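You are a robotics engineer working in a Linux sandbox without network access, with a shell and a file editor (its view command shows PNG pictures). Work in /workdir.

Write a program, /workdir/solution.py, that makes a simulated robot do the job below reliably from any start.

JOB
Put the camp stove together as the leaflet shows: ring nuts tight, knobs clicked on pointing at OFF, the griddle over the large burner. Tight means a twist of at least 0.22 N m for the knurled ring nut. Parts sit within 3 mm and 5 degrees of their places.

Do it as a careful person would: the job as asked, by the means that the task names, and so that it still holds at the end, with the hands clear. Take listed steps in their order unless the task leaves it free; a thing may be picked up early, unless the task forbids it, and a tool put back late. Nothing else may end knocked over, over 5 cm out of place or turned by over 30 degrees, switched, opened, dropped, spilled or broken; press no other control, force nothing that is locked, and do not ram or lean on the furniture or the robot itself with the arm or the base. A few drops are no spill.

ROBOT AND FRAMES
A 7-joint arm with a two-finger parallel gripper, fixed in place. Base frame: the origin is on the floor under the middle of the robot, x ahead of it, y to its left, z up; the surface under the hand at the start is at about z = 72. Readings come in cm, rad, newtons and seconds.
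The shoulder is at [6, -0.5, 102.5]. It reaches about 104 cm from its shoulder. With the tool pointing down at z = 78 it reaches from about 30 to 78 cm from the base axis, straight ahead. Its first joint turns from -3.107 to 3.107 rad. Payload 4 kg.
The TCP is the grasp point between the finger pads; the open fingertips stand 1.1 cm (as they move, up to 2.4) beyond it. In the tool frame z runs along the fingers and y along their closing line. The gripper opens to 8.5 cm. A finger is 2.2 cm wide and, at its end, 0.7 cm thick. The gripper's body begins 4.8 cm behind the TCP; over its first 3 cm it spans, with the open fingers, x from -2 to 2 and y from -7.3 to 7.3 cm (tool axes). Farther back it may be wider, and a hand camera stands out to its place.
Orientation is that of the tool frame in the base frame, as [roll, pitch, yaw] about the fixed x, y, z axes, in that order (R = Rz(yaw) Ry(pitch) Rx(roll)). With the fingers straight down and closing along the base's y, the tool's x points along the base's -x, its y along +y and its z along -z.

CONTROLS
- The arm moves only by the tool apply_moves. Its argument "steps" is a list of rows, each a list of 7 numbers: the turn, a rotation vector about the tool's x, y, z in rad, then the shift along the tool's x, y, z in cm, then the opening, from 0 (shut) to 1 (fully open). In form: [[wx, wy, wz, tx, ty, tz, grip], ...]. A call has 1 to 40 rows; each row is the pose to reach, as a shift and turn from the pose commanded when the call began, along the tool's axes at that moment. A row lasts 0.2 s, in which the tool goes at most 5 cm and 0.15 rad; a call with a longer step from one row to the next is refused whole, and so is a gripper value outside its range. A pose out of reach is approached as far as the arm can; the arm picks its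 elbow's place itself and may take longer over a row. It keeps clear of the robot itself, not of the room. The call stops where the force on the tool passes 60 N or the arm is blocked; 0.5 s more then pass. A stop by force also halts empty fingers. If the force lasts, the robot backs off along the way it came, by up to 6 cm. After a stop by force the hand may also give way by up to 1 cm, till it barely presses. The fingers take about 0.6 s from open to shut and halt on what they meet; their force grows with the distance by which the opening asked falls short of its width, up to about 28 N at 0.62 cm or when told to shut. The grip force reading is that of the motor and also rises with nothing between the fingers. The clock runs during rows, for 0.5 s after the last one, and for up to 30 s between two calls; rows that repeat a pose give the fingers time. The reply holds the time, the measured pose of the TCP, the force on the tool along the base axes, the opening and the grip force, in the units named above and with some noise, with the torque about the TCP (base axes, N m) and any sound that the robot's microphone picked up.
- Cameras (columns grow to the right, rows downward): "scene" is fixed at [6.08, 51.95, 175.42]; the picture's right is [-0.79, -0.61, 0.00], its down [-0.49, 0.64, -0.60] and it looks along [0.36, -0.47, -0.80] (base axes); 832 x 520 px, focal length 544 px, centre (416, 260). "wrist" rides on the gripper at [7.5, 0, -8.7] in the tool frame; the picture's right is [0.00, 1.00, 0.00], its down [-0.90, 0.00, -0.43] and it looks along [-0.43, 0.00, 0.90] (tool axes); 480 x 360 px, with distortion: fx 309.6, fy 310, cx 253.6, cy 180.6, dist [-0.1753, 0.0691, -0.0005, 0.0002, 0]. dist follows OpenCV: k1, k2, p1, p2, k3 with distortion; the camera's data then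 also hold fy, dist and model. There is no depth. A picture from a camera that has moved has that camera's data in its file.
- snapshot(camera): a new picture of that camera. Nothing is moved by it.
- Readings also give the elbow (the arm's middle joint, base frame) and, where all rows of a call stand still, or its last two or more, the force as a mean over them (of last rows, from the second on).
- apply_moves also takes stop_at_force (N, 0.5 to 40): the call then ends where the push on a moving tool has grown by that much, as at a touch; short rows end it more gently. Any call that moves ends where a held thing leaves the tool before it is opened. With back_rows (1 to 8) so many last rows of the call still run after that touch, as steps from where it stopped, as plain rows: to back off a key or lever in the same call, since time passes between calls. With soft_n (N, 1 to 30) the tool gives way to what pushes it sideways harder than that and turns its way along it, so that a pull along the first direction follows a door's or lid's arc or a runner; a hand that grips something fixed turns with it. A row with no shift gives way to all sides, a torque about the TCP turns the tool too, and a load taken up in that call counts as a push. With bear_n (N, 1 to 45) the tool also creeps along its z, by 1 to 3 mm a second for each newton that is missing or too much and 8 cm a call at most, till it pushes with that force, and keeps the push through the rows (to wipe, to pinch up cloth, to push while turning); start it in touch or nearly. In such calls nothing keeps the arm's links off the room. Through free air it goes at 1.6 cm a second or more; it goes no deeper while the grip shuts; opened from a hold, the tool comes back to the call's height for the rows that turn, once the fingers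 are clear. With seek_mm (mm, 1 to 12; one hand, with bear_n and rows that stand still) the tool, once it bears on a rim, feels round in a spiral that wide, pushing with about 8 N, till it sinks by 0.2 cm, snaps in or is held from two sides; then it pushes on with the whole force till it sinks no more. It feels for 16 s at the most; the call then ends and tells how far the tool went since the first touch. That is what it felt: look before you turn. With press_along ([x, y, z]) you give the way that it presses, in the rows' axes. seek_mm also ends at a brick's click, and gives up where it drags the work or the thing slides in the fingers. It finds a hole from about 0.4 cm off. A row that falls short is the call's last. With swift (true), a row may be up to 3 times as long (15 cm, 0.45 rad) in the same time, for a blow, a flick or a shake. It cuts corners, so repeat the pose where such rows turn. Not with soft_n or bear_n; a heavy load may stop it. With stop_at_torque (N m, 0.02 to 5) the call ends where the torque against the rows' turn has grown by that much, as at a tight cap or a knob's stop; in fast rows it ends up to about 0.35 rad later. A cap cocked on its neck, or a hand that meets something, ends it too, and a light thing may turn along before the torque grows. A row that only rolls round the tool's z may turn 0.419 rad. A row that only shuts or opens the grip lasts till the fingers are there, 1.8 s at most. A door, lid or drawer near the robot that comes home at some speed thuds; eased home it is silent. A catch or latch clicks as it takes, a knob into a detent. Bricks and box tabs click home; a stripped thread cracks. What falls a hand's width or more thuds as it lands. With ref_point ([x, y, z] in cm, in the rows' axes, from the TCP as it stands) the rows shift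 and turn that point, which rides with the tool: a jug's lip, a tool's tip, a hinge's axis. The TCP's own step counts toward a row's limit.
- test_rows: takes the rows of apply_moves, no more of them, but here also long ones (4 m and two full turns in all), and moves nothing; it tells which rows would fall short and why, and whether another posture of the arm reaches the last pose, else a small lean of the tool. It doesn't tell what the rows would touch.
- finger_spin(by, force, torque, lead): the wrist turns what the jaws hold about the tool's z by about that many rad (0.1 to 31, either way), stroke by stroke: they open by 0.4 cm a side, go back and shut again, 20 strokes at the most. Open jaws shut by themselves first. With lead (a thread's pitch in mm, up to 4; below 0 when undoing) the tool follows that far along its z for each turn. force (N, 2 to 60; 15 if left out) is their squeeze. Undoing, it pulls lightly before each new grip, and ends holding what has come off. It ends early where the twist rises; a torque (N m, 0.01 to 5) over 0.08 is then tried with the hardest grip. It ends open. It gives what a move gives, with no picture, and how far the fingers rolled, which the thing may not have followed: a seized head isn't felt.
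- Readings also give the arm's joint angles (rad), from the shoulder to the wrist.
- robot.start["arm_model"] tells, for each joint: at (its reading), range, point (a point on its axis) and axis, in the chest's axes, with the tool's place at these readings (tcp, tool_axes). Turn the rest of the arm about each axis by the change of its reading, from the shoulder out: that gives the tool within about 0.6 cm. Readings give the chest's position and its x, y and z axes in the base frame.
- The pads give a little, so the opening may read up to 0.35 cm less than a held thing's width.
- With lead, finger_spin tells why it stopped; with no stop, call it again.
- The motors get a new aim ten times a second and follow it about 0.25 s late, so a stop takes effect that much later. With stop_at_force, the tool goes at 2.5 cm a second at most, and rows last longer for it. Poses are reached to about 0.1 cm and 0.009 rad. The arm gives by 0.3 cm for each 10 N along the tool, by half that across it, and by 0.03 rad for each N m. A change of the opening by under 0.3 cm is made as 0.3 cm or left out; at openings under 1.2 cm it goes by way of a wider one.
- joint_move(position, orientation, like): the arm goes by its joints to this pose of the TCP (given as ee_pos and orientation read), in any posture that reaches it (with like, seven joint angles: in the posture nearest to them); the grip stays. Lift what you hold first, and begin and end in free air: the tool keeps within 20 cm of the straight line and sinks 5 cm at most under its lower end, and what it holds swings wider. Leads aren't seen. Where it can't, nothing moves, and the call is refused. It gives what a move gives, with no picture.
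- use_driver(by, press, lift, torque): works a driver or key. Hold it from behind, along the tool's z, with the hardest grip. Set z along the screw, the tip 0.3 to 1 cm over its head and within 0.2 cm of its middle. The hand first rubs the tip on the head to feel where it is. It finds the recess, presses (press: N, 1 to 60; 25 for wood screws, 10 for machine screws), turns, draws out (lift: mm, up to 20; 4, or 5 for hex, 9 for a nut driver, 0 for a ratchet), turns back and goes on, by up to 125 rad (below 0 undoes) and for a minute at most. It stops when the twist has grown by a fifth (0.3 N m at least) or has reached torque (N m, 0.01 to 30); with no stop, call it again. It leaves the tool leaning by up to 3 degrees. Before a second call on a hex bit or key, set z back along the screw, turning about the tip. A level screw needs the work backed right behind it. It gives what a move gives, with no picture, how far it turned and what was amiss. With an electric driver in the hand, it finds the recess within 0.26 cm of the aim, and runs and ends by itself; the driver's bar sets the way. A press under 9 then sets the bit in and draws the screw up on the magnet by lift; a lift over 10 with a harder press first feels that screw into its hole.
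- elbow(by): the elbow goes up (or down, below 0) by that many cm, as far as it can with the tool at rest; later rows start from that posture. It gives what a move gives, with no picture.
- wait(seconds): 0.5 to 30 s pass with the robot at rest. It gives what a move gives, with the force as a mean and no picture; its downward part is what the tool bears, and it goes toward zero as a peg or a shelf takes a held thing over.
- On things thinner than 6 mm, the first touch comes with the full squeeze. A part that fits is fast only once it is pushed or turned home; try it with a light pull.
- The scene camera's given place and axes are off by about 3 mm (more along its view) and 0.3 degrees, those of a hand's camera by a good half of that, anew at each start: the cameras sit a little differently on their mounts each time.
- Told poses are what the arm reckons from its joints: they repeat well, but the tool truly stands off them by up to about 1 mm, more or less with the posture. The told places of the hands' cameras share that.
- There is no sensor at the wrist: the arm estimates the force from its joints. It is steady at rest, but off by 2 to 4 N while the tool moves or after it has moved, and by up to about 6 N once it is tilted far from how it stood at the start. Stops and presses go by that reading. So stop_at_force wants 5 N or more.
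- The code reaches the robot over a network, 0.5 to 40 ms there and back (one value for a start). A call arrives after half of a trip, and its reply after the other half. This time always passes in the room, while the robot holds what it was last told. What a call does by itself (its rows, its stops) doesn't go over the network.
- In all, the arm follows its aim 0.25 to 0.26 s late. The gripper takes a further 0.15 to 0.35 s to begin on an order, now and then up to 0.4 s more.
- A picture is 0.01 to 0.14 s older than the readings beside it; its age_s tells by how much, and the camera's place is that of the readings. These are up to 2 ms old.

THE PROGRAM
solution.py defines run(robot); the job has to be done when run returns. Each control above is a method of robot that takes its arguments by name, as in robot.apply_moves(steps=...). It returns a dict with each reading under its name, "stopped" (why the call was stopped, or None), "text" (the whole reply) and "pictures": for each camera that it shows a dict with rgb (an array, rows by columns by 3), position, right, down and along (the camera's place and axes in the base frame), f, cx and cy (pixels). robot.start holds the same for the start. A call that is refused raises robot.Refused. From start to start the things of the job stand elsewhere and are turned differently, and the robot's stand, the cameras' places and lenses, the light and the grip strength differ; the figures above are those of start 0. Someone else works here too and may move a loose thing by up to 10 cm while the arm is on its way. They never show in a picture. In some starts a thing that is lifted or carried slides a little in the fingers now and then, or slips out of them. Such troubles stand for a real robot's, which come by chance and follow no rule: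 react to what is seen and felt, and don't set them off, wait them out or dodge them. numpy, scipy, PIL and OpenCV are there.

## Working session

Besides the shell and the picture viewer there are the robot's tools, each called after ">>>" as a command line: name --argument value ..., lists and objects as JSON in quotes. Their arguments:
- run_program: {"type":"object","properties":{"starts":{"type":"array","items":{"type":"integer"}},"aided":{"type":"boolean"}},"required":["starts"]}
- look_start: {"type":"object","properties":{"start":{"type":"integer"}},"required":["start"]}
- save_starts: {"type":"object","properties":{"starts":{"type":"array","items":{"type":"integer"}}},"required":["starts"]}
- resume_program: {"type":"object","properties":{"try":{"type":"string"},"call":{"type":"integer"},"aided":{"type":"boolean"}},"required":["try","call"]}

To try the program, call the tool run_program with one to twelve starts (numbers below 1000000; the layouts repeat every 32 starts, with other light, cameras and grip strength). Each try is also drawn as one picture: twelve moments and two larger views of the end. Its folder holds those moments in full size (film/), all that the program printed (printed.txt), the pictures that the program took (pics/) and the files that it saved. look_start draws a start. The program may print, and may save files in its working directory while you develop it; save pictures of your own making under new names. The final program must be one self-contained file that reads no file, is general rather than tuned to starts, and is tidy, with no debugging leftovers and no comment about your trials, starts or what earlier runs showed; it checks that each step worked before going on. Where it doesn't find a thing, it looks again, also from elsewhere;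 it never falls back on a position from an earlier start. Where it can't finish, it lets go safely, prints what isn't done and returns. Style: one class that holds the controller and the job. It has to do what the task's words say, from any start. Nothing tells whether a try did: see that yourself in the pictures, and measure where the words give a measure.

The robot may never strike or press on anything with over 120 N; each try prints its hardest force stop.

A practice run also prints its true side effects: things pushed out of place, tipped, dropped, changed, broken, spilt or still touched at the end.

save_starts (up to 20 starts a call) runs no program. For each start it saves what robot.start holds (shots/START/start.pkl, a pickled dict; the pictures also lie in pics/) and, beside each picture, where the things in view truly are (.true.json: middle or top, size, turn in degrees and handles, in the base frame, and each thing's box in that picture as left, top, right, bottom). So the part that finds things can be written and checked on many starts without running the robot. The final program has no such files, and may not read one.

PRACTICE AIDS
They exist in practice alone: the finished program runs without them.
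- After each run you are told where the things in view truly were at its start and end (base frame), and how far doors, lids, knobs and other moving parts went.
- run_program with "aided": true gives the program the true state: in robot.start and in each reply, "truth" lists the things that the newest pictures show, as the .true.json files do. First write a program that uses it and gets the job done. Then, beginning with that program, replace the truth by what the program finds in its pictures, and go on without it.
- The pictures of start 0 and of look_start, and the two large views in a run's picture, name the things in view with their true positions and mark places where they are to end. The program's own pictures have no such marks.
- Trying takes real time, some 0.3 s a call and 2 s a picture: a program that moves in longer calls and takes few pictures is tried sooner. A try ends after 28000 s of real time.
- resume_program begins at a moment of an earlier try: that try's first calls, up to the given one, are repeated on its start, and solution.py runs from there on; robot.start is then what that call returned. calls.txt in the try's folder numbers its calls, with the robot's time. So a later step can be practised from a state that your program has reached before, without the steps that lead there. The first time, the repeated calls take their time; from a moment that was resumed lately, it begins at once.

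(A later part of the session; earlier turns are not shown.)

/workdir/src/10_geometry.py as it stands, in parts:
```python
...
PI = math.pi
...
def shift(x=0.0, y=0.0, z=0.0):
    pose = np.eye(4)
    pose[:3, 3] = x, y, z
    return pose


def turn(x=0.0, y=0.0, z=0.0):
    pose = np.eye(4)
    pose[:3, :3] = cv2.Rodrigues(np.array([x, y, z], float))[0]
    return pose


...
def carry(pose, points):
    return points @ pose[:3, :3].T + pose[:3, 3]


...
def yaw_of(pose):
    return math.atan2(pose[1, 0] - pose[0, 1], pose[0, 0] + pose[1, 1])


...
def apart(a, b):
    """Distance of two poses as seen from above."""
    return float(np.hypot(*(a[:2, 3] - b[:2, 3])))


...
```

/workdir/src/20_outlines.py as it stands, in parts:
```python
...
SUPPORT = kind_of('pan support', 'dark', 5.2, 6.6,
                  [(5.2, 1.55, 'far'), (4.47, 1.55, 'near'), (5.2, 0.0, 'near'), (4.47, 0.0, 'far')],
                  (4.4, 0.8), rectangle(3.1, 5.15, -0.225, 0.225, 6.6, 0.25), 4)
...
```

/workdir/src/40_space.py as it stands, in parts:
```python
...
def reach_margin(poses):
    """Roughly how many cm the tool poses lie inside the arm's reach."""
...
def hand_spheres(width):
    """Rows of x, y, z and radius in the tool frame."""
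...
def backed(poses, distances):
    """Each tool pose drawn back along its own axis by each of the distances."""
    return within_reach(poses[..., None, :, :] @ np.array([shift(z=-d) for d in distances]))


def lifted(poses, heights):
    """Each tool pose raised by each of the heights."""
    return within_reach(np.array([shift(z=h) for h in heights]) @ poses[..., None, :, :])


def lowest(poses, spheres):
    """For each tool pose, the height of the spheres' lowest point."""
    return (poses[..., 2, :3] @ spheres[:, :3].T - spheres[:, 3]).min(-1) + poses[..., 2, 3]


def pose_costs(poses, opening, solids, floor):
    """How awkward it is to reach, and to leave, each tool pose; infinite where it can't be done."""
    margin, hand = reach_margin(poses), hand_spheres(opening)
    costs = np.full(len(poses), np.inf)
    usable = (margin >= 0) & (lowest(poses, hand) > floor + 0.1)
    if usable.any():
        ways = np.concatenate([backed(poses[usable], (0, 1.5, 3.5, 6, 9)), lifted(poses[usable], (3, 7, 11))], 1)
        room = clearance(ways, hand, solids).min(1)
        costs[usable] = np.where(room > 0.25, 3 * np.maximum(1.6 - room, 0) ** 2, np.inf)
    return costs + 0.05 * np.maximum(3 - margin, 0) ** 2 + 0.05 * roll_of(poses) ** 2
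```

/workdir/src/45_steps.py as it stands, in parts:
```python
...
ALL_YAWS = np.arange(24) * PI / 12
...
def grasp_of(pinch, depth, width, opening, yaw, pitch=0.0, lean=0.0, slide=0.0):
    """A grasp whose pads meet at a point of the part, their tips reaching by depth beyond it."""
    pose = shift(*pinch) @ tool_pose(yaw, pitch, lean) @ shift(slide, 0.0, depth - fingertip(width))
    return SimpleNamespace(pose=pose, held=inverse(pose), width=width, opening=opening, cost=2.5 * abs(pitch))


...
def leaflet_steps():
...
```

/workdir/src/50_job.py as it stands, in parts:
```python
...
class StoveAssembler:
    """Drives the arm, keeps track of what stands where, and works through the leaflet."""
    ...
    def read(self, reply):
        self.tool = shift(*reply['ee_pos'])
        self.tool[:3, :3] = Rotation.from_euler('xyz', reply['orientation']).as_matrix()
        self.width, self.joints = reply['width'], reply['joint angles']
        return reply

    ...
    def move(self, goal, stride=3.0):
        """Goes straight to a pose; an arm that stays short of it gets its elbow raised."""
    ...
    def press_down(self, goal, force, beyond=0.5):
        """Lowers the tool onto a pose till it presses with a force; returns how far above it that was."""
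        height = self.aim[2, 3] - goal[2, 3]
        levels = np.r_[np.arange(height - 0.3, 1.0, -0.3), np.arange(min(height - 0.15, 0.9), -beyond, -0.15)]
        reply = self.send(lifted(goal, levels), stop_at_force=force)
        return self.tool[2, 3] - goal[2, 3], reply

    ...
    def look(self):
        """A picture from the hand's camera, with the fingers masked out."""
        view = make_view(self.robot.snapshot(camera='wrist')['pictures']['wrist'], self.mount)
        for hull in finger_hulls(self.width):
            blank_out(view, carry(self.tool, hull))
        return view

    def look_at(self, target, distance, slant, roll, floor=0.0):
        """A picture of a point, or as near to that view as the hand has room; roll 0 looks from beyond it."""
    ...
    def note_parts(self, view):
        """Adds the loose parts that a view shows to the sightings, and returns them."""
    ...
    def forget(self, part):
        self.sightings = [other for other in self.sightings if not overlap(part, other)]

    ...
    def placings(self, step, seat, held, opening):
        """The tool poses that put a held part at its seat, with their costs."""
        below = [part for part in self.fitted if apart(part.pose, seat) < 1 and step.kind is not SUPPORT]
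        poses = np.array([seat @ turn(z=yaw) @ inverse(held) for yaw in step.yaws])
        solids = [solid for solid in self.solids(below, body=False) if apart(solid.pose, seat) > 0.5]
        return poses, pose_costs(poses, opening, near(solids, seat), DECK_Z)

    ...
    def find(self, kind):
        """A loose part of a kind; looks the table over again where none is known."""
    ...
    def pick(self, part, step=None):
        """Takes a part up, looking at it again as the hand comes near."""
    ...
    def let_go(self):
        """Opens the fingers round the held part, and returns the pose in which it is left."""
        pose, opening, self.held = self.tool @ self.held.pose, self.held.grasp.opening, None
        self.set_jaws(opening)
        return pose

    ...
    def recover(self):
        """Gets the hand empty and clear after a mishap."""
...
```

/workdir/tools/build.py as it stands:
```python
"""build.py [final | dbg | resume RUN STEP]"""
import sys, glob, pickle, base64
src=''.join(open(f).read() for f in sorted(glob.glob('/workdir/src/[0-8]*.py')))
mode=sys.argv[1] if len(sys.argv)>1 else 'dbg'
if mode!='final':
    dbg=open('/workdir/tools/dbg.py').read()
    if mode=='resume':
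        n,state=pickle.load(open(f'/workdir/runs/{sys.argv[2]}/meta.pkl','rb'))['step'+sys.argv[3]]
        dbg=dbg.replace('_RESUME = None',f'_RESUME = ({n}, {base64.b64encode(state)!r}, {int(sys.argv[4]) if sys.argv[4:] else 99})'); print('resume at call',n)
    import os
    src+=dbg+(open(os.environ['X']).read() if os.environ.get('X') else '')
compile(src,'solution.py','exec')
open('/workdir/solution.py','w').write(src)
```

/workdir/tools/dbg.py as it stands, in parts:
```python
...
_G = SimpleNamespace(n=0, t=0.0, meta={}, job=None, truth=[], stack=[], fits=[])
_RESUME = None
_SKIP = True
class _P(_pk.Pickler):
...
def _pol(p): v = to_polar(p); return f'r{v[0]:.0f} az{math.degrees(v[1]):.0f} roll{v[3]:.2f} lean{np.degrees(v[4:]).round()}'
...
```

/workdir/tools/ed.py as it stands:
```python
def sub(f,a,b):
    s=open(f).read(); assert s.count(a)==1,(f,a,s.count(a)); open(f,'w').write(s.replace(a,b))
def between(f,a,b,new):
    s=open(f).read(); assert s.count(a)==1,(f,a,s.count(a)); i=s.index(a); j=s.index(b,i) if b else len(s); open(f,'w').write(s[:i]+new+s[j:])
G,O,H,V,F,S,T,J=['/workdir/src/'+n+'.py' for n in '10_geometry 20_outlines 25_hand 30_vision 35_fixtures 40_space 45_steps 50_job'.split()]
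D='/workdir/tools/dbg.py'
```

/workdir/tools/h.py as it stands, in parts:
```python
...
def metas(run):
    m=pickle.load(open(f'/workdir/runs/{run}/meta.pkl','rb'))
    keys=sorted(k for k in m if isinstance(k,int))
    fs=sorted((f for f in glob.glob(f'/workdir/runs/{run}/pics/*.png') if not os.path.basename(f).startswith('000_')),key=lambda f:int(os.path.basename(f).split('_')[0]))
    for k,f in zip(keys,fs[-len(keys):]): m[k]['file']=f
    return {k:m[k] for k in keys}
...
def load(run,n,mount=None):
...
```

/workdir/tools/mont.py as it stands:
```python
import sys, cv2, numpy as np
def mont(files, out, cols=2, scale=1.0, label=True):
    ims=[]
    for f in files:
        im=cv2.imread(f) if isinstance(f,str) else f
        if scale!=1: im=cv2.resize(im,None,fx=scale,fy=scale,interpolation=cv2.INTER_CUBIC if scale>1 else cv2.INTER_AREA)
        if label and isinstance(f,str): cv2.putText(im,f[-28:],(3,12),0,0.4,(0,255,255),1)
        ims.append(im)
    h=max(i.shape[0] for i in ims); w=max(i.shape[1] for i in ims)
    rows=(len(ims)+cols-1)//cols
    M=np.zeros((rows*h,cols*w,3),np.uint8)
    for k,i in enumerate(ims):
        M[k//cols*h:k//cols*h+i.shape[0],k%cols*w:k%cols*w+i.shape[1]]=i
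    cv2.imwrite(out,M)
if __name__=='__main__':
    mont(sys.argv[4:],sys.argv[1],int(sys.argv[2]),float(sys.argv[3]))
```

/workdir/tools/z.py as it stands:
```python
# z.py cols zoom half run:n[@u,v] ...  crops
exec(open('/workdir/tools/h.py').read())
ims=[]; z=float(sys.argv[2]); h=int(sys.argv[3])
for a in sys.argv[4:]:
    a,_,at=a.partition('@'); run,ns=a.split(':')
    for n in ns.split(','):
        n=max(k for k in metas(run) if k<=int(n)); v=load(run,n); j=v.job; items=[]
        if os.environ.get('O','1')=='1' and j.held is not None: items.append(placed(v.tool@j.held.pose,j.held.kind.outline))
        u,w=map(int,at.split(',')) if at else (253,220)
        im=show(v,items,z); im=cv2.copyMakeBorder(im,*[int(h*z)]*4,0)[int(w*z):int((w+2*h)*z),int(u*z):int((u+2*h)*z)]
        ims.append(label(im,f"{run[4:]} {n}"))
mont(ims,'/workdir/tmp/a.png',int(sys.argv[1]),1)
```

>>> run_program --starts '[51,36,40,32,57,41]' --aided true

```text
start 51: the program ran to its end; ended at 2360 s after 1227 calls; force stops 0; side effects: none; picture: runs/018_start51/film.png
truly, at the start (base frame, cm): camp stove body middle [59.6, 10.0, 75.9], turned -89.0 degrees; drip bowl middle [88.0, 13.7, 72.7], turned -69.0 degrees; large burner cup middle [43.5, 11.8, 73.2], turned -37.0 degrees; large flame ring middle [48.1, -17.5, 72.7], turned 23.0 degrees; large burner top middle [50.1, 58.2, 72.6], turned -154.0 degrees; pan support middle [84.7, 33.7, 75.3], turned -101.0 degrees; drip bowl middle [75.4, -24.5, 72.7], turned -15.0 degrees; small burner cup middle [60.2, -17.9, 73.2], turned -75.0 degrees; small flame ring middle [66.0, -24.0, 72.7], turned -90.0 degrees; small burner top middle [49.7, -26.0, 72.6], turned -165.0 degrees; pan support middle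 [73.4, 53.7, 75.3], turned 101.0 degrees; short wind shield middle [74.2, 10.5, 78.0], turned -90.0 degrees; short wind shield middle [74.1, -4.3, 78.0], turned -90.0 degrees; long wind shield middle [78.4, 3.1, 78.0], turned -90.0 degrees; pitta griddle middle [57.9, 34.7, 73.8], turned 15.0 degrees; knurled ring nut middle [45.0, -4.2, 72.5], turned -107.0 degrees
truly, at the end (base frame, cm): camp stove body middle [59.6, 10.0, 75.9], turned -89.0 degrees; drip bowl middle [60.6, 2.9, 77.7], turned -102.0 degrees; pan support middle [54.3, -16.8, 76.3], turned -73.0 degrees; drip bowl middle [60.4, 17.2, 77.7], turned -171.0 degrees; small burner cup middle [60.7, 2.8, 79.8], turned -43.0 degrees; small flame ring middle [60.8, 2.8, 81.2], turned -68.0 degrees; small burner top middle [60.9, 2.7, 82.0], turned -128.0 degrees; pan support middle [55.7, -14.2, 76.5], turned 84.0 degrees; short wind shield middle [61.2, -4.0, 82.0], turned 1.0 degrees; short wind shield middle [74.2, -4.2, 78.0], turned -91.0 degrees; long wind shield middle [67.9, 10.1, 82.0], turned -89.0 degrees; pitta griddle middle [60.3, 17.4, 83.8], turned 90.0 degrees; knurled ring nut middle [60.7, 2.9, 77.8], turned -119.0 degrees; control knob middle [51.3, 13.9, 78.4], turned -90.0 degrees; knurled ring nut middle [60.5, 17.3, 77.8], turned -25.0 degrees; control knob middle [51.4, 5.9, 78.4], turned -90.0 degrees
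85 s0 MISHAP in put_on/lower : the drip bowl does not go home
332 s10 MISHAP in put_on/lower : the pan support does not go home
361 s10 MISHAP in put_on/lower : the arm fell short of a pose
364 s10 MISHAP in recover/set_down : a move was stopped: stopped in row 26: the held thing left the tool; the commande
392 s10 MISHAP in put_on/lower : the pan support does not go home
fitted 18, 45 notes

start 36: the program ran to its end; ended at 1308 s after 580 calls; force stops 0; side effects: none; picture: runs/018_start36/film.png
truly, at the start (base frame, cm): camp stove body middle [42.1, 42.1, 75.9], turned -45.0 degrees; drip bowl middle [75.9, 1.3, 72.7], turned 97.0 degrees; large burner cup middle [36.3, 27.4, 73.2], turned 140.0 degrees; large flame ring middle [55.6, 9.7, 72.7], turned -115.0 degrees; large burner top middle [12.2, 71.9, 72.6], turned 90.0 degrees; pan support middle [56.9, 67.3, 75.3], turned -128.0 degrees; drip bowl middle [81.8, 20.8, 72.7], turned 5.0 degrees; small burner cup middle [67.7, 43.0, 73.2], turned -79.0 degrees; small flame ring middle [57.6, 20.7, 72.7], turned -70.0 degrees; small burner top middle [66.7, 34.6, 72.6], turned 146.0 degrees; pan support middle [48.3, 81.1, 75.3], turned 85.0 degrees; short wind shield middle [46.1, 59.1, 78.0], turned -45.0 degrees; short wind shield middle [56.6, 48.7, 78.0], turned -45.0 degrees; long wind shield middle [54.3, 56.9, 78.0], turned -45.0 degrees; pitta griddle middle [26.7, 65.9, 73.8], turned 62.0 degrees; knurled ring nut middle [49.5, 19.6, 72.5], turned 78.0 degrees
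truly, at the end (base frame, cm): camp stove body middle [42.1, 42.1, 75.9], turned -45.0 degrees; drip bowl middle [37.7, 47.9, 77.7], turned 36.0 degrees; pan support middle [56.9, 67.3, 75.3], turned -128.0 degrees; drip bowl middle [47.9, 37.6, 77.7], turned 36.0 degrees; small burner cup middle [47.9, 37.7, 79.8], turned -79.0 degrees; small flame ring middle [47.9, 37.6, 81.2], turned -50.0 degrees; small burner top middle [47.9, 37.6, 82.0], turned 158.0 degrees; pan support middle [37.7, 47.9, 80.3], turned 45.0 degrees; short wind shield middle [33.2, 53.0, 82.0], turned 45.0 degrees; short wind shield middle [53.1, 33.2, 82.0], turned 45.0 degrees; long wind shield middle [47.9, 48.0, 82.0], turned -45.0 degrees; pitta griddle middle [37.6, 47.8, 84.7], turned 135.0 degrees; control knob middle [33.5, 39.2, 78.4], turned -46.0 degrees; knurled ring nut middle [47.9, 37.8, 77.8], turned 41.0 degrees; control knob middle [39.2, 33.5, 78.4], turned -45.0 degrees; slotted shield stand middle [53.1, 55.6, 73.4], turned -45.0 degrees
45 s0 MISHAP in pick/confirm : the drip bowl is not where it was
91 s0 MISHAP in put_on/lower : the drip bowl does not go home
318 s11 MISHAP in pick/confirm : the pan support is not where it was
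333 s11 MISHAP in pick/confirm : the pan support is not where it was
348 s11 MISHAP in pick/confirm : the pan support is not where it was
fitted 18, 12 notes

start 40: the program ran to its end; ended at 2289 s after 1092 calls; force stops 1, the hardest at 60 N; side effects: none; picture: runs/018_start40/film.png
truly, at the start (base frame, cm): camp stove body middle [35.1, 42.1, 75.9], turned -45.0 degrees; drip bowl middle [60.0, 58.7, 72.7], turned 4.0 degrees; large burner cup middle [62.0, 11.0, 73.2], turned -180.0 degrees; large flame ring middle [45.3, 13.1, 72.7], turned -167.0 degrees; large burner top middle [7.5, 69.4, 72.6], turned 128.0 degrees; pan support middle [49.3, 72.7, 75.3], turned 47.0 degrees; drip bowl middle [67.6, 24.1, 72.7], turned -146.0 degrees; small burner cup middle [31.6, 23.1, 73.2], turned -95.0 degrees; small flame ring middle [55.3, 16.7, 72.7], turned -14.0 degrees; small burner top middle [61.5, 40.0, 72.6], turned 95.0 degrees; pan support middle [31.0, 74.7, 75.3], turned 106.0 degrees; short wind shield middle [41.7, 57.0, 78.0], turned -46.0 degrees; short wind shield middle [51.9, 46.3, 78.0], turned -46.0 degrees; long wind shield middle [49.8, 54.5, 78.0], turned -46.0 degrees; pitta griddle middle [15.3, 57.5, 73.8], turned 110.0 degrees; knurled ring nut middle [49.6, 23.3, 72.5], turned -31.0 degrees
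truly, at the end (base frame, cm): camp stove body middle [35.0, 42.2, 75.9], turned -45.0 degrees; drip bowl middle [66.0, 66.5, 72.7], turned 0.0 degrees; pan support middle [30.7, 48.1, 80.3], turned -46.0 degrees; drip bowl middle [30.6, 48.0, 77.7], turned 164.0 degrees; small burner cup middle [39.1, 35.4, 79.2], turned 122.0 degrees; small flame ring middle [39.6, 33.2, 78.4], turned 36.0 degrees; small burner top middle [39.7, 33.2, 77.6], turned -128.0 degrees; pan support middle [58.8, 59.0, 77.2], turned 143.0 degrees; short wind shield middle [50.4, 48.8, 78.0], turned -41.0 degrees; short wind shield middle [61.1, 39.3, 78.0], turned -41.0 degrees; long wind shield middle [40.9, 47.9, 82.0], turned -45.0 degrees; pitta griddle middle [30.8, 48.0, 84.7], turned 134.0 degrees; control knob middle [26.4, 39.2, 78.4], turned -45.0 degrees; knurled ring nut middle [40.8, 37.8, 77.8], turned -138.0 degrees; control knob middle [32.1, 33.5, 78.4], turned -45.0 degrees; slotted shield stand middle [57.0, 45.5, 73.4], turned -41.0 degrees
59 s1 MISHAP in pick/plan : there is no way to take the drip bowl
61 s1 MISHAP in pick/plan : there is no way to take the drip bowl
62 s1 MISHAP in pick/plan : there is no way to take the drip bowl
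64 s1 MISHAP in pick/plan : there is no way to take the drip bowl
65 s1 MISHAP in pick/plan : there is no way to take the drip bowl
fitted 18, 61 notes

start 32: the program ran to its end; ended at 2790 s after 1521 calls; force stops 0; side effects: none; picture: runs/018_start32/film.png
truly, at the start (base frame, cm): camp stove body middle [50.0, -1.2, 75.9], turned -90.0 degrees; drip bowl middle [66.2, -27.7, 72.7], turned 151.0 degrees; large burner cup middle [45.0, -54.6, 73.2], turned -125.0 degrees; large flame ring middle [48.4, -25.7, 72.7], turned -71.0 degrees; large burner top middle [31.0, 14.3, 72.6], turned 157.0 degrees; pan support middle [68.7, 29.5, 75.3], turned -106.0 degrees; drip bowl middle [66.5, -41.9, 72.7], turned 92.0 degrees; small burner cup middle [35.1, -14.6, 73.2], turned 138.0 degrees; small flame ring middle [51.5, -34.4, 72.7], turned 13.0 degrees; small burner top middle [43.6, -34.5, 72.6], turned -7.0 degrees; pan support middle [53.7, 42.8, 75.3], turned 164.0 degrees; short wind shield middle [65.9, 2.1, 78.0], turned -91.0 degrees; short wind shield middle [65.7, -12.7, 78.0], turned -91.0 degrees; long wind shield middle [70.0, -5.4, 78.0], turned -91.0 degrees; pitta griddle middle [49.4, 23.4, 73.8], turned -130.0 degrees; knurled ring nut middle [37.5, -23.1, 72.5], turned -63.0 degrees
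truly, at the end (base frame, cm): camp stove body middle [50.0, -1.2, 75.9], turned -90.0 degrees; drip bowl middle [51.1, -8.4, 77.7], turned 56.0 degrees; large burner cup middle [50.5, 4.0, 80.0], turned -44.0 degrees; large flame ring middle [44.8, -0.7, 78.4], turned -59.0 degrees; large burner top middle [44.8, -0.6, 77.6], turned 130.0 degrees; pan support middle [48.1, -53.1, 76.5], turned 118.0 degrees; drip bowl middle [50.9, 6.1, 77.7], turned 3.0 degrees; small burner cup middle [51.1, -8.4, 79.8], turned 155.0 degrees; small flame ring middle [51.1, -8.4, 81.2], turned 28.0 degrees; small burner top middle [51.1, -8.4, 82.0], turned 23.0 degrees; pan support middle [51.5, -45.9, 77.1], turned 48.0 degrees; short wind shield middle [51.4, -15.1, 82.0], turned 0.0 degrees; short wind shield middle [65.8, -12.7, 78.0], turned -91.0 degrees; long wind shield middle [58.2, -1.3, 82.0], turned -90.0 degrees; pitta griddle middle [51.5, 7.9, 81.7], turned -88.0 degrees; knurled ring nut middle [51.0, -8.4, 77.8], turned -30.0 degrees
270 s10 MISHAP in put_on/lower : the pan support does not go home
309 s10 MISHAP in put_on/lower/check_hold : the pan support has slipped out
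357 s10 MISHAP in put_on/lower : the arm fell short of a pose
387 s10 MISHAP in put_on/lower : the arm fell short of a pose
397 s10 MISHAP in recover/set_down : a move was stopped: stopped in row 1: the arm was blocked; the commanded pose is 
fitted 18, 54 notes

start 57: the program ran to its end; ended at 2962 s after 1489 calls; force stops 0; side effects: stove support0 on the floor; stove support1 on the floor; picture: runs/018_start57/film.png
truly, at the start (base frame, cm): camp stove body middle [34.5, 42.5, 75.9], turned -42.0 degrees; drip bowl middle [62.0, 40.9, 72.7], turned -49.0 degrees; large burner cup middle [59.2, 26.3, 73.2], turned -87.0 degrees; large flame ring middle [50.6, 19.0, 72.7], turned -9.0 degrees; large burner top middle [2.2, 51.0, 72.6], turned -48.0 degrees; pan support middle [33.1, 76.3, 75.3], turned -7.0 degrees; drip bowl middle [71.7, 31.4, 72.7], turned 47.0 degrees; small burner cup middle [48.4, 9.2, 73.2], turned -59.0 degrees; small flame ring middle [64.3, 20.7, 72.7], turned -39.0 degrees; small burner top middle [74.0, 18.6, 72.6], turned 19.0 degrees; pan support middle [16.6, 81.8, 75.3], turned -129.0 degrees; short wind shield middle [41.5, 59.9, 78.0], turned -29.0 degrees; short wind shield middle [54.4, 52.7, 78.0], turned -29.0 degrees; long wind shield middle [50.0, 60.0, 78.0], turned -29.0 degrees; pitta griddle middle [17.5, 60.6, 73.8], turned -35.0 degrees; knurled ring nut middle [41.7, 14.8, 72.5], turned 40.0 degrees
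truly, at the end (base frame, cm): camp stove body middle [34.5, 42.5, 75.9], turned -42.0 degrees; drip bowl middle [40.5, 38.3, 77.7], turned -89.0 degrees; large flame ring middle [25.4, 50.4, 80.2], turned 108.0 degrees; large burner top middle [24.6, 50.8, 79.2], turned -141.0 degrees; small burner cup middle [40.5, 38.4, 79.8], turned -2.0 degrees; small flame ring middle [40.4, 38.4, 81.2], turned -3.0 degrees; small burner top middle [40.4, 38.3, 82.0], turned 56.0 degrees; short wind shield middle [45.7, 34.2, 82.0], turned 48.0 degrees; short wind shield middle [54.4, 52.7, 78.0], turned -29.0 degrees; long wind shield middle [50.0, 60.0, 78.0], turned -29.0 degrees; pitta griddle middle [31.3, 47.2, 81.2], turned -46.0 degrees; knurled ring nut middle [40.5, 38.4, 77.8], turned 60.0 degrees; control knob middle [26.0, 39.0, 78.4], turned -41.0 degrees; control knob middle [31.2, 38.9, 78.5], turned -107.0 degrees; slotted shield stand middle [48.9, 58.0, 73.4], turned -29.0 degrees
183 s7 MISHAP in pick/confirm : the small flame ring is not where it was
267 s10 MISHAP in put_on/lower : the pan support does not go home
299 s10 MISHAP in put_on/lower : the pan support does not go home
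323 s10 MISHAP in put_on : a move was stopped: stopped in row 23: the held thing left the tool; the commanded pose is 
350 s10 MISHAP in put_on/lower : the arm fell short of a pose
fitted 18, 71 notes

start 41: the program ran to its end; ended at 1238 s after 660 calls; force stops 0; side effects: none; picture: runs/018_start41/film.png
truly, at the start (base frame, cm): camp stove body middle [35.3, 42.2, 75.9], turned -45.0 degrees; drip bowl middle [73.7, 27.2, 72.7], turned 150.0 degrees; large burner cup middle [46.7, 24.5, 73.2], turned 67.0 degrees; large flame ring middle [46.4, 6.0, 72.7], turned -13.0 degrees; large burner top middle [10.8, 41.8, 72.6], turned -80.0 degrees; pan support middle [48.6, 71.3, 75.3], turned 48.0 degrees; drip bowl middle [74.7, 4.0, 72.7], turned -78.0 degrees; small burner cup middle [24.6, 28.5, 73.2], turned -101.0 degrees; small flame ring middle [65.2, 35.6, 72.7], turned -9.0 degrees; small burner top middle [55.5, 16.7, 72.6], turned 52.0 degrees; pan support middle [29.9, 76.2, 75.3], turned 42.0 degrees; short wind shield middle [42.7, 56.7, 78.0], turned -45.0 degrees; short wind shield middle [53.1, 46.2, 78.0], turned -45.0 degrees; long wind shield middle [50.9, 54.4, 78.0], turned -45.0 degrees; pitta griddle middle [14.8, 61.5, 73.8], turned -25.0 degrees; knurled ring nut middle [38.4, 17.8, 72.5], turned 109.0 degrees
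truly, at the end (base frame, cm): camp stove body middle [35.3, 42.2, 75.9], turned -45.0 degrees; drip bowl middle [31.0, 48.0, 77.7], turned 104.0 degrees; large burner cup middle [30.9, 47.7, 80.2], turned 128.0 degrees; large flame ring middle [30.8, 47.3, 81.5], turned 43.0 degrees; large burner top middle [30.8, 47.1, 82.3], turned -94.0 degrees; pan support middle [50.3, 18.7, 75.3], turned 135.0 degrees; drip bowl middle [41.2, 37.8, 77.7], turned -122.0 degrees; small burner cup middle [41.2, 37.9, 79.8], turned -101.0 degrees; small flame ring middle [41.2, 37.9, 81.2], turned 5.0 degrees; small burner top middle [41.1, 37.9, 82.0], turned 82.0 degrees; pan support middle [27.2, 69.0, 75.3], turned -30.0 degrees; short wind shield middle [42.3, 56.3, 78.0], turned -45.0 degrees; short wind shield middle [53.1, 46.2, 78.0], turned -45.0 degrees; long wind shield middle [50.5, 54.0, 78.0], turned -45.0 degrees; pitta griddle middle [14.8, 61.5, 73.8], turned -25.0 degrees; knurled ring nut middle [41.1, 37.8, 77.8], turned 140.0 degrees
252 s10 MISHAP in put_on/lower : the pan support does not go home
258 s10 MISHAP in recover/set_down : a move was stopped: stopped in row 3: the arm was blocked (arm near the robot's b
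283 s10 MISHAP in put_on/lower : the pan support does not go home
296 s10 MISHAP in find/find_stray/look_at : the arm fell short of a pose
302 s10 MISHAP in recover : the arm fell short of a pose
fitted 18, 72 notes
```

```bash
cd /workdir; L(){ awk -v a=$2 -v b=$3 '{n=substr($0,2,4)+0} n>=a&&n<=b' runs/$1/log.txt | cut -c1-230; }; L 018_start32 250 290; echo; L 018_start51 60 86; echo;  L 018_start41 232 260
```

```text
[ 251  730.0]   picked w 0.48 [0.46, 0.47] vs plan [ 0.03  0.05 -0.15] [-0.1 -0.1 -0.6] free [-0.01  0.01 -0.02] [ 0.1  0.  -0. ]
[ 255  738.1] OUT OF REACH put_on [47.29, 2.35, 90.93] [-0.098, 0.422, -0.209, 1.812, 0.108, 0.929, 0.639]
[ 257  738.8]   hold  m0.14 | m0.19  w 0.53 TRUE d[-0.47 -0.65 -2.71] tilt 33 yaw -85.0/45
[ 257  738.8]   follow r42 az3 roll0.74 lean[0. 1.] m0.55 s0.52 [ 0.05 -0.04 -0.01] [ 0.   0.  -0.5] | m0.50 s0.99 [-0.1  -0.06  0.  ] [0. 0. 0.]
[ 260  742.1] OUT OF REACH put_on/lower [47.36, 2.52, 85.72] [-0.072, 0.513, -0.188, 1.873, 0.138, 0.784, 0.597]
[ 262  742.8]   hold SLID m0.20 | m0.48 [-1.68 -0.02 -0.51] [-0.1 11.4  0.1] w 0.53 TRUE d[ 0.24  0.02 -0.33] tilt 15 yaw -89.0/45
[ 265  746.0] OUT OF REACH put_on/lower [47.97, 3.19, 85.63] [-0.279, 0.468, -0.326, 2.023, 0.007, 0.522, 0.789]
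[ 268  747.5]   hold SLID m0.18 | m0.42 [-1.95 -0.03 -0.8 ] [-0.5 12.9  0.1] w 0.48 TRUE d[ 0.3   0.04 -0.05] tilt 17 yaw -88.0/45
[ 270  749.0]   hold SLID m0.30 | m0.51 [-1.36 -0.06 -0.6 ] [-0.6 11.8 -0.1] w 0.43 TRUE d[ 0.27  0.   -0.03] tilt 17 yaw -89.0/45
[ 270  749.0] MISHAP in put_on/lower : the pan support does not go home | ['m0.30 s0.79 [-64.23 -30.4   56.57] [-19.9   0.9  40.9]', 'm0.51 s0.76 [-52.1  -31.39  68.07] [-20.4  22.4  41.1]']
[ 270  749.0]    last None F [-10.7, -10.8, 12.4] T [-0.61, -0.23, -0.24] w 0.43 miss [-0.22  0.01 -0.02] [ 0.2 -0.5  0.1] q [-0.623, 0.518, -0.604, 2.14, -0.15, 0.316, 1.051]
[ 274  762.4]   press 6.0 gap 0.61 xy [ 0.14 -0.05] stopped [-0.5, 0.6, -3.5]
[ 284  785.4]   plan r62 az22 roll-1.16 lean[-0. -0.] room 5.00 cpu 0.6
[ 286  789.8]   confirm m0.65 s0.93 [-0.02  0.01  0.  ] [ 0.   0.  -0.1] TRUE d[ 0.16 -0.02  0.  ] tilt 0 yaw -179.0/-44
[ 286  789.8]   plan r62 az22 roll-1.16 lean[-0. -0.] room 5.00 cpu 0.7
[ 288  793.2]   confirm m0.55 s0.84 [ 0.01 -0.03  0.  ] [ 0.  0. -0.] TRUE d[0.18 0.01 0.  ] tilt 0 yaw -179.0/-44

[  62  106.6]   hold  m0.81 | m0.82  w 0.39 TRUE d[0.06 0.01 0.04] tilt 1 yaw -104.0/-89
[  64  109.0]   press 6.0 gap 2.83 xy [-2.41 -0.81] stopped [0.0, 0.3, 0.3]
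[  67  110.7]   hold  m0.81 | m0.81  w 0.39 TRUE d[ 0.15 -0.02  0.13] tilt 1 yaw -104.0/-89
[  69  113.0]   press 6.0 gap 2.83 xy [-2.51 -0.9 ] stopped [0.2, -0.8, 2.4]
[  72  114.7]   hold  m0.82 | m0.81  w 0.39 TRUE d[ 0.09 -0.11  0.07] tilt 0 yaw -104.0/-89
[  74  117.1]   press 6.0 gap 2.84 xy [-2.29 -0.72] stopped [0.9, -0.2, 2.3]
[  77  118.7]   hold  m0.82 | m0.82  w 0.39 TRUE d[ 0.11 -0.1   0.07] tilt 0 yaw -104.0/-89
[  79  121.0]   press 6.0 gap 2.83 xy [-2.45 -0.81] stopped [0.0, -2.3, 1.0]
[  82  122.7]   hold  m0.82 | m0.82  w 0.39 TRUE d[ 0.12 -0.05  0.07] tilt 1 yaw -104.0/-90
[  84  125.1]   press 6.0 gap 2.82 xy [-2.31 -0.81] stopped [0.1, -1.3, 0.8]
[  85  126.0] MISHAP in put_on/lower : the drip bowl does not go home | ['m0.82 s0.64 [-10.5   26.26  96.11] [ 42.8   9.5 -90.1]', 'm0.82 s0.64 [-10.5   26.25  96.27] [ 42.8   9.4 -90.1]']
[  85  126.0]    last None F [0.0, -0.9, -1.7] T [-0.11, -0.17, 0.05] w 0.39 miss [-0.02  0.02 -0.03] [ 0.1  0.  -0. ] q [0.37, 1.285, 0.284, 0.38, -0.218, 1.901, -1.428]

[ 233  716.0]   seat m0.70 s1.00 [0.04 0.05 0.04] [-0.2  0.6  0. ] TRUE d[-0.03  0.04 -0.03] tilt 1 yaw 82.0/30
[ 233  716.0] STEP 10 pan support
[ 233  716.0]   plan r75 az72 roll0.27 lean[ -0. -12.] room 5.00 cpu 0.2
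[ 235  718.9]   confirm m0.64 s1.00 [ 0.02 -0.04  0.  ] [ 0.   0.  -0.1] TRUE d[0.01 0.04 0.  ] tilt 0 yaw 42.0/-3
[ 235  718.9]   plan r75 az72 roll0.27 lean[ -0. -12.] room 5.00 cpu 0.2
[ 237  721.2]   confirm m0.59 s1.00 [-0.   -0.01  0.  ] [ 0.   0.  -0.1] TRUE d[0.02 0.05 0.  ] tilt 0 yaw 42.0/-3
[ 242  726.9]   picked w 0.48 [0.53, 0.54] vs plan [-0.06 -0.01 -0.11] [-0.  -0.1  0.4] free [0.   0.   0.01] [ 0.  -0.1  0. ]
[ 245  733.2]   hold  m0.20 | m0.27  w 0.48 TRUE d[ 0.02 -0.77 -2.91] tilt 35 yaw 39.0/0
[ 245  733.2]   follow r50 az60 roll0.52 lean[ -0. -13.] m0.70 s0.55 [-0.01  0.   -0.01] [ 0.  0. -0.] | m0.57 s1.00 [0.01 0.07 0.  ] [ 0.  0. -0.]
[ 248  735.6]   hold SLID m0.29 | m0.43 [-0.07 -1.57 -0.73] [-11.    0.6   0.2] w 0.48 TRUE d[ 0.08  0.27 -0.04] tilt 14 yaw 45.0/0
[ 250  737.2]   hold SLID m0.33 | m0.47 [-0.04 -1.77 -0.62] [-11.8   0.4  -0.1] w 0.48 TRUE d[ 0.08  0.34 -0.06] tilt 16 yaw 44.0/0
[ 252  738.8]   hold SLID m0.27 | m0.39 [-0.02 -1.88 -0.71] [-11.8   0.2  -0.1] w 0.44 TRUE d[ 0.09  0.57 -0.09] tilt 19 yaw 44.0/0
[ 252  738.8] MISHAP in put_on/lower : the pan support does not go home | ['m0.27 s0.78 [-81.31 -31.46  36.73] [-33.5 -33.1 -10.5]', 'm0.39 s0.72 [-71.68 -33.37  53.  ] [-45.4 -21.5  -9.2]']
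[ 252  738.8]    last None F [0.2, -10.6, 9.6] T [-0.08, 0.33, 0.14] w 0.44 miss [ 0.08  0.01 -0.  ] [ 0.2  0.4 -0.2] q [0.312, 0.661, -0.705, 2.105, 0.201, 0.026, 0.567]
[ 256  754.2]   press 6.0 gap 0.01 xy [-0.05 -0.01] no stop [-2.1, 3.2, -0.6]
[ 258  757.1] STOP apply_moves stopped in row 3: the arm was blocked (arm near the robot's body); the commanded pose is now the measured one w 2.41 F [-2.2, 2.9, -2.1]
[ 258  757.1] MISHAP in recover/set_down : a move was stopped: stopped in row 3: the arm was blocked (arm near the robot's body); the commanded pose is now the measured one | []
[ 258  757.1]    last stopped in row 3: the arm was blocked (arm near the robot's body); the commanded pose is now the measured one F [-2.2, 2.9, -2.1] T [-0.25, -0.45, -0.32] w 2.41 miss [-0.05  0.03  5.7 ] [ 0.1  0.  -0.1] q [1.
```

```bash
cd /workdir; O=0 python3 tools/z.py 4 2 90 018_start32:241,246,250@253,200 018_start32:257@253,200 018_start32:277,279,281,283@240,180
```

```text
(no output)
```

View /workdir/tmp/a.png

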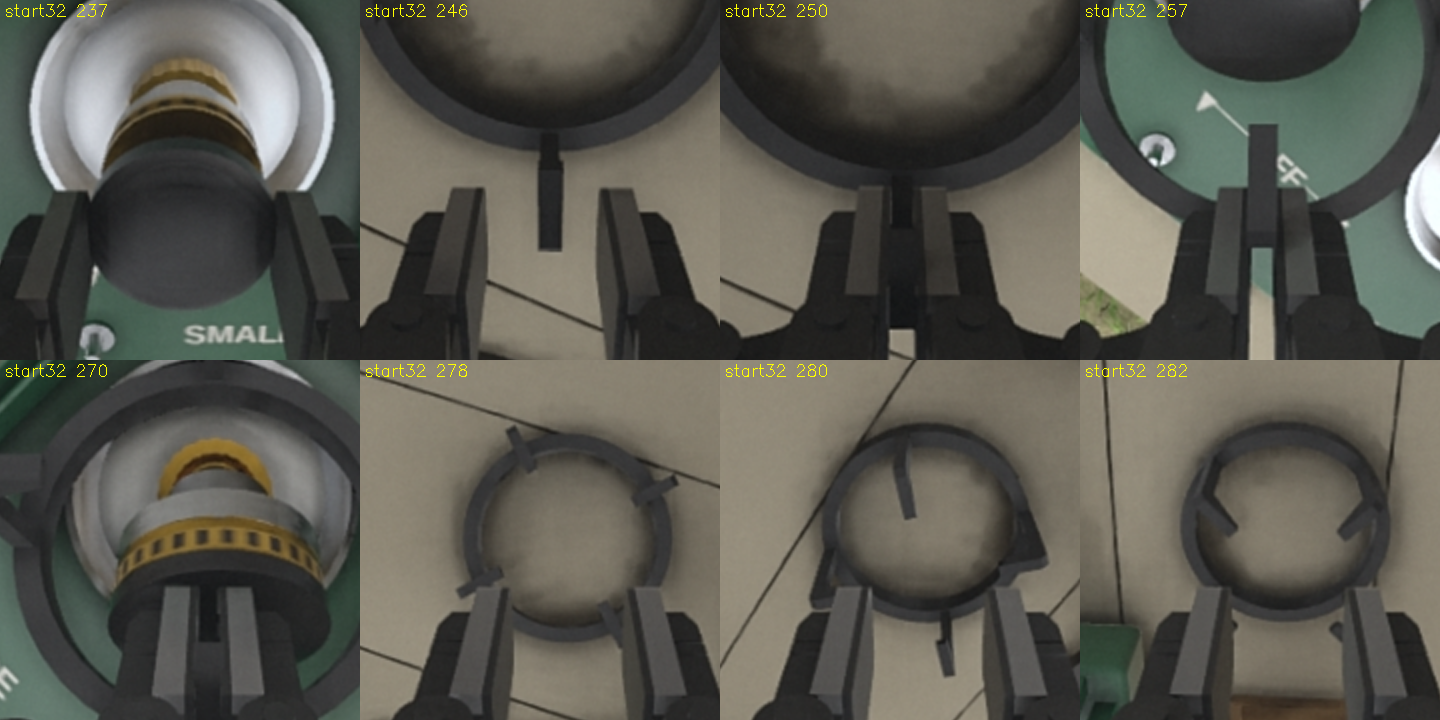

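```bash
cd /workdir; L(){ awk -v a=$2 -v b=$3 '{n=substr($0,2,4)+0} n>=a&&n<=b' runs/$1/log.txt | cut -c1-200; }; L 018_start51 42 61; cat > tools/t14.py <<'EOF'
exec(open('/workdir/tools/h.py').read())
v=load('018_start51',max(k for k in metas('018_start51') if k<=59)); j=v.job; st=leaflet_steps()[0]; seat=j.stove@st.seat
for held in (j.held.grasp.held,j.held.pose):
    P,c=j.placings(st,seat,held,1.3); print(c.round(1)); print(reach_margin(P).round(1)); print((lowest(P,hand_spheres(1.3))-77).round(2)[:3])
EOF
python3 tools/t14.py
```

```text
[  42   66.9] calibrate [0.74, 0.84, 0.84]
[  42   66.9] survey cpu 18 stove [59.07 10.05 77.  ] -89.3 mount [ 0.05 -0.08 -0.06] [ 0.2 -0.2 -0.2] rack [76.34  2.97] -90 leaflet [ 84.85 -26.83] -93
[  42   66.9]     15 [('small burner top', 49.7, -25.8), ('large flame ring', 48.0, -17.4), ('knob', 45.0, 36.4), ('ring nut', 66.8, -8.9), ('knob', 62.1, -34.6), ('drip bowl', 75.5, -24.3), ('large b
[  42   66.9] STEP 0 drip bowl
[  42   66.9]   plan r69 az-19 roll1.51 lean[-22.   0.] room 1.71 cpu 0.5
[  44   82.5]   confirm m0.76 s0.95 [ 0.01 -0.21  0.  ] [0. 0. 0.] TRUE d[-0.12  0.03  0.  ] tilt 0 yaw -15.0/0
[  44   82.5]   plan r71 az-17 roll0.68 lean[-22.   0.] room 1.57 cpu 0.5
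[  46   85.6]   confirm m0.82 s0.96 [-0.08  0.06  0.  ] [0. 0. 0.] TRUE d[-0.04 -0.03  0.  ] tilt 0 yaw -15.0/0
[  46   85.6]   plan r71 az-17 roll0.68 lean[-22.   0.] room 1.49 cpu 0.5
[  48   88.0]   confirm m0.85 s0.83 [-0.01 -0.04  0.  ] [0. 0. 0.] TRUE d[-0.04  0.01  0.  ] tilt 0 yaw -15.0/0
[  53   93.6]   picked w 0.39 [0.79, 0.8] vs plan [ 0.   -0.05  0.01] [0.1 0.2 0. ] free [0.   0.03 0.03] [ 0.2  0.1 -0. ]
[  55  101.2]   hold SLID m0.53 | m0.81 [-0.08 -0.03 -0.22] [1.8 0.8 0. ] w 0.39 TRUE d[ 0.07 -0.05  0.07] tilt 3 yaw -104.0/-89
[  55  101.2]   follow r60 az22 roll-1.54 lean[-22.  -0.] m0.71 s0.35 [-0.01 -0.07 -0.01] [0.  0.  0.1] | m0.89 s1.00 [-0.03 -0.04  0.  ] [ 0.  0. -0.]
[  57  102.6]   hold  m0.83 | m0.83  w 0.39 TRUE d[ 0.13 -0.08  0.02] tilt 1 yaw -104.0/-90
[  59  105.0]   press 6.0 gap 2.83 xy [-2.38 -0.8 ] stopped [1.1, -1.2, 1.3]
[inf inf 2.8 inf inf inf inf 2.6 0.  0.1 inf 0.2 0.2 inf 0.4 inf inf inf inf inf inf 4.2 inf inf]
[-1.1 -0.4  1.2  3.5  6.6 10.2 10.4  7.9  5.   2.1 -0.4  1.6  2.4 -0.1  1.4 -0.7 -3.4 -6.1 -5.1 -2.6 -0.1  1.7 -0.1 -1. ]
[0.1 0.1 0.1]
[inf inf 3.3 inf inf inf inf 3.5 0.1 0.2 inf inf 0.4 inf 0.5 inf inf inf inf inf inf 4.9 inf inf]
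[-2.3 -1.8  0.2  2.7  5.9  9.7 10.2  7.5  4.4  1.2 -1.6 -0.   0.6 -2.1  0.6 -0.7 -3.4 -6.1 -5.1 -2.5 -0.   0.7 -1.2 -2.2]
[0.12 0.12 0.12]
```

```bash
cd /workdir; cat > tools/x_sup.py <<'EOF'

def _fp2(self, step):
    part = self.find(SUPPORT)
    def tips(x, z, pitch, yaw0=0.0, w=0.45, op=2.4):
        return [grasp_of(carry(turn(z=yaw), np.array([x, 0, z])), 0.0, w, op, yaw + yaw0, math.radians(pitch)) for yaw in ALL_YAWS[::6]]
    def two(z, pitch=0):
        return [grasp_of(carry(turn(z=yaw + PI / 4), np.array([-3.5, 0, z])), 0.0, 7.6, 8.5, yaw + PI / 4, math.radians(pitch)) for yaw in ALL_YAWS[::6]]
    V = dict(A=tips(-4.35, 4.8, 0), B=tips(-4.2, 5.5, 0), C=tips(-4.15, 6.0, 0), D=tips(-4.3, 5.4, 20), E=tips(-4.3, 5.4, 40), E2=tips(-4.1, 5.0, 40),
             F=tips(4.5, 5.5, 45), G=two(3.5), G2=two(5.0), H=tips(-4.12, 5.8, 0, PI / 2, 2.0, 3.0))
    global grasps_for
    for name, G in V.items():
        grasps_for = lambda part: G
        try:
            self.failed = []
            self.pick(part); goal = part.pose @ self.held.grasp.pose
            self.move(lifted(self.aim, [6.0])[0], 2.0); out = []
            for _ in range(3):
                self.look()
                t = min((t for t in _G.truth if 'support' in t['name']), key=lambda t: np.hypot(*(np.array(t['centre'][:2]) - part.pose[:2, 3])))
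                out.append(t['tilt']); self.read(self.robot.wait(seconds=6))
            print(name, out, self.width, _pol(goal))
            self.press_down(goal, 6.0, 0.1); self.let_go(); self.move(backed(self.aim, [6.0])[0])
            part.pose = shift(*t['centre'][:2], 72) @ turn(z=yaw_of(part.pose)); v = self.look_at(part.pose[:3, 3], 30, 0, 0)
            part = min((p for p in self.note_parts(v) if p.kind is SUPPORT), key=lambda p: apart(p.pose, part.pose)); self.forget(part)
        except RuntimeError as e:
            print(name, e); self.recover()
StoveAssembler.fit_part = _fp2
EOF
python3 - <<'EOF'
exec(open('/workdir/tools/ed.py').read())
sub(S,"> floor + 0.1)","> floor)")
sub(D,"_SKIP = True","_SKIP = False")
EOF
X=tools/x_sup.py python3 tools/build.py resume 018_start32 10 1
```

```text
resume at call 242
```

>>> resume_program --try "018_start32" --call 242 --aided true

```text
start 32: the program ran to its end; ended at 1031 s after 159 calls; force stops 0; side effects: none; picture: runs/019_start32/film.png
truly, at the start (base frame, cm): camp stove body middle [50.0, -1.2, 75.9], turned -90.0 degrees; drip bowl middle [66.2, -27.7, 72.7], turned 151.0 degrees; large burner cup middle [45.0, -54.6, 73.2], turned -125.0 degrees; large flame ring middle [48.4, -25.7, 72.7], turned -71.0 degrees; large burner top middle [31.0, 14.3, 72.6], turned 157.0 degrees; pan support middle [68.7, 29.5, 75.3], turned -106.0 degrees; drip bowl middle [66.5, -41.9, 72.7], turned 92.0 degrees; small burner cup middle [35.1, -14.6, 73.2], turned 138.0 degrees; small flame ring middle [51.5, -34.4, 72.7], turned 13.0 degrees; small burner top middle [43.6, -34.5, 72.6], turned -7.0 degrees; pan support middle [53.7, 42.8, 75.3], turned 164.0 degrees; short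 wind shield middle [65.9, 2.1, 78.0], turned -91.0 degrees; short wind shield middle [65.7, -12.7, 78.0], turned -91.0 degrees; long wind shield middle [70.0, -5.4, 78.0], turned -91.0 degrees; pitta griddle middle [49.4, 23.4, 73.8], turned -130.0 degrees; knurled ring nut middle [37.5, -23.1, 72.5], turned -63.0 degrees
truly, at the end (base frame, cm): camp stove body middle [50.0, -1.2, 75.9], turned -90.0 degrees; drip bowl middle [51.1, -8.4, 77.7], turned 56.0 degrees; large burner cup middle [51.0, 6.0, 79.8], turned -50.0 degrees; large flame ring middle [51.0, 6.1, 81.2], turned -30.0 degrees; large burner top middle [51.0, 6.1, 82.0], turned 138.0 degrees; pan support middle [66.0, 30.5, 75.3], turned -106.0 degrees; drip bowl middle [50.9, 6.1, 77.7], turned 3.0 degrees; small burner cup middle [51.1, -8.4, 79.8], turned 155.0 degrees; small flame ring middle [51.1, -8.4, 81.2], turned 28.0 degrees; small burner top middle [51.1, -8.4, 82.0], turned 24.0 degrees; pan support middle [53.7, 42.8, 75.3], turned 164.0 degrees; short wind shield middle [65.9, 2.1, 78.0], turned -91.0 degrees; short wind shield middle [65.7, -12.7, 78.0], turned -91.0 degrees; long wind shield middle [70.0, -5.4, 78.0], turned -91.0 degrees; pitta griddle middle [49.4, 23.4, 73.8], turned -130.0 degrees; knurled ring nut middle [51.0, -8.4, 77.8], turned -30.0 degrees
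A [2, 3, 3] 0.48 r65 az25 roll0.06 lean[-0.  0.]
B [0, 0, 1] 0.48 r65 az25 roll0.06 lean[-0.  0.]
C [0, 0, 1] 0.48 r65 az25 roll0.06 lean[-0. -0.]
D [0, 0, 0] 0.48 r64 az25 roll0.06 lean[ -0. -20.]
E there is no way to take the pan support
E2 there is no way to take the pan support
F the pan support is not where it was
G [36, 36, 36] 7.68 r67 az28 roll-0.77 lean[-0. -0.]
G2 [21, 21, 22] 7.68 r65 az29 roll-0.80 lean[-0. -0.]
H [0, 0, 0] 2.09 r67 az31 roll-0.03 lean[-0. -0.]
326 s10 MISHAP in pick/plan : there is no way to take the pan support
328 s10 MISHAP in pick/plan : there is no way to take the pan support
329 s10 MISHAP in pick/plan : there is no way to take the pan support
331 s10 MISHAP in pick/plan : there is no way to take the pan support
336 s10 MISHAP in pick/confirm : the pan support is not where it was
fitted 10, 5 notes
```

```bash
cd /workdir; for r in 36 51 32 57 40 41; do echo == $r; grep "MISHAP\|SKIP\|REFUSED" runs/018_start$r/log.txt | sed 's/|.*//; s/^\[ *\([0-9]*\) *[0-9.]*\] /\1 /' | awk '{n=$1; $1=""; k=substr($0,1,95); if(!(k in c)){o[++m]=k; f[k]=n}; c[k]++} END{for(i=1;i<=m;i++) print f[o[i]], "x" c[o[i]], o[i]}' | grep -v "pan support" | head -12; done
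```

```text
== 36
45 x1  MISHAP in pick/confirm : the drip bowl is not where it was
91 x1  MISHAP in put_on/lower : the drip bowl does not go home
477 x1  MISHAP in put_on : a move was stopped: stopped in row 11: the held thing left the tool; the co
== 51
85 x1  MISHAP in put_on/lower : the drip bowl does not go home
361 x1  MISHAP in put_on/lower : the arm fell short of a pose
364 x1  MISHAP in recover/set_down : a move was stopped: stopped in row 26: the held thing left the to
868 x1  MISHAP in pick/confirm : the griddle is not where it was
891 x1  MISHAP in put_on/check_seat : the griddle is not in its place
936 x6  MISHAP in find : no griddle was found
1121 x1  SKIP griddle no griddle was found
1125 x16  MISHAP in pick/plan : there is no way to take the short wind shield
1176 x1  SKIP short wind shield there is no way to take the short wind shield
== 32
357 x2  MISHAP in put_on/lower : the arm fell short of a pose
397 x4  MISHAP in recover/set_down : a move was stopped: stopped in row 1: the arm was blocked; the co
464 x1  MISHAP in recover/set_down : the arm fell short of a pose
752 x7  MISHAP in put_on/lower : the knob does not go home
767 x2  MISHAP in pick/confirm : the knob is not where it was
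1082 x1  SKIP knob the knob does not go home
1123 x1  MISHAP in pick/confirm : the griddle is not where it was
1174 x1  MISHAP in put_on/check_seat : the griddle is not in its place
1221 x6  MISHAP in find : no griddle was found
1416 x1  SKIP griddle no griddle was found
1420 x16  MISHAP in pick/plan : there is no way to take the short wind shield
1471 x1  SKIP short wind shield there is no way to take the short wind shield
== 57
183 x1  MISHAP in pick/confirm : the small flame ring is not where it was
323 x1  MISHAP in put_on : a move was stopped: stopped in row 23: the held thing left the tool; the co
350 x2  MISHAP in put_on/lower : the arm fell short of a pose
376 x1  MISHAP in put_on : a move was stopped: stopped in row 19: the held thing left the tool; the co
832 x1  MISHAP in recover/set_down : a move was stopped: stopped in row 12: the held thing left the to
877 x6  MISHAP in find : no knob was found
1062 x1  SKIP knob no knob was found
1084 x1  MISHAP in put_on/check_seat : the griddle is not in its place
1131 x7  MISHAP in find : no griddle was found
1353 x1  SKIP griddle no griddle was found
1357 x16  MISHAP in pick/plan : there is no way to take the short wind shield
1408 x1  SKIP short wind shield there is no way to take the short wind shield
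== 40
59 x16  MISHAP in pick/plan : there is no way to take the drip bowl
82 x1  SKIP drip bowl there is no way to take the drip bowl
242 x1  MISHAP in put_on/check_seat : the small burner top is not in its place
290 x7  MISHAP in find : no small burner top was found
525 x1  SKIP small burner top no small burner top was found
555 x1  MISHAP in put_on/lower : a move was stopped: stopped in row 4: the force on the tool passed it
907 x9  MISHAP in pick : the fingers did not close on the short wind shield
914 x1  MISHAP in pick/confirm : the short wind shield is not where it was
944 x14  MISHAP in pick/plan : there is no way to take the short wind shield
979 x2  SKIP short wind shield the fingers did not close on the short wind shield
== 41
258 x1  MISHAP in recover/set_down : a move was stopped: stopped in row 3: the arm was blocked (arm ne
296 x12  MISHAP in find/find_stray/look_at : the arm fell short of a pose
302 x46  MISHAP in recover : the arm fell short of a pose
403 x2  SKIP knob the arm fell short of a pose
529 x1  SKIP griddle the arm fell short of a pose
538 x3  MISHAP in find/measure_shield/look_at : the arm fell short of a pose
573 x2  SKIP short wind shield the arm fell short of a pose
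659 x1  SKIP long wind shield the arm fell short of a pose
```

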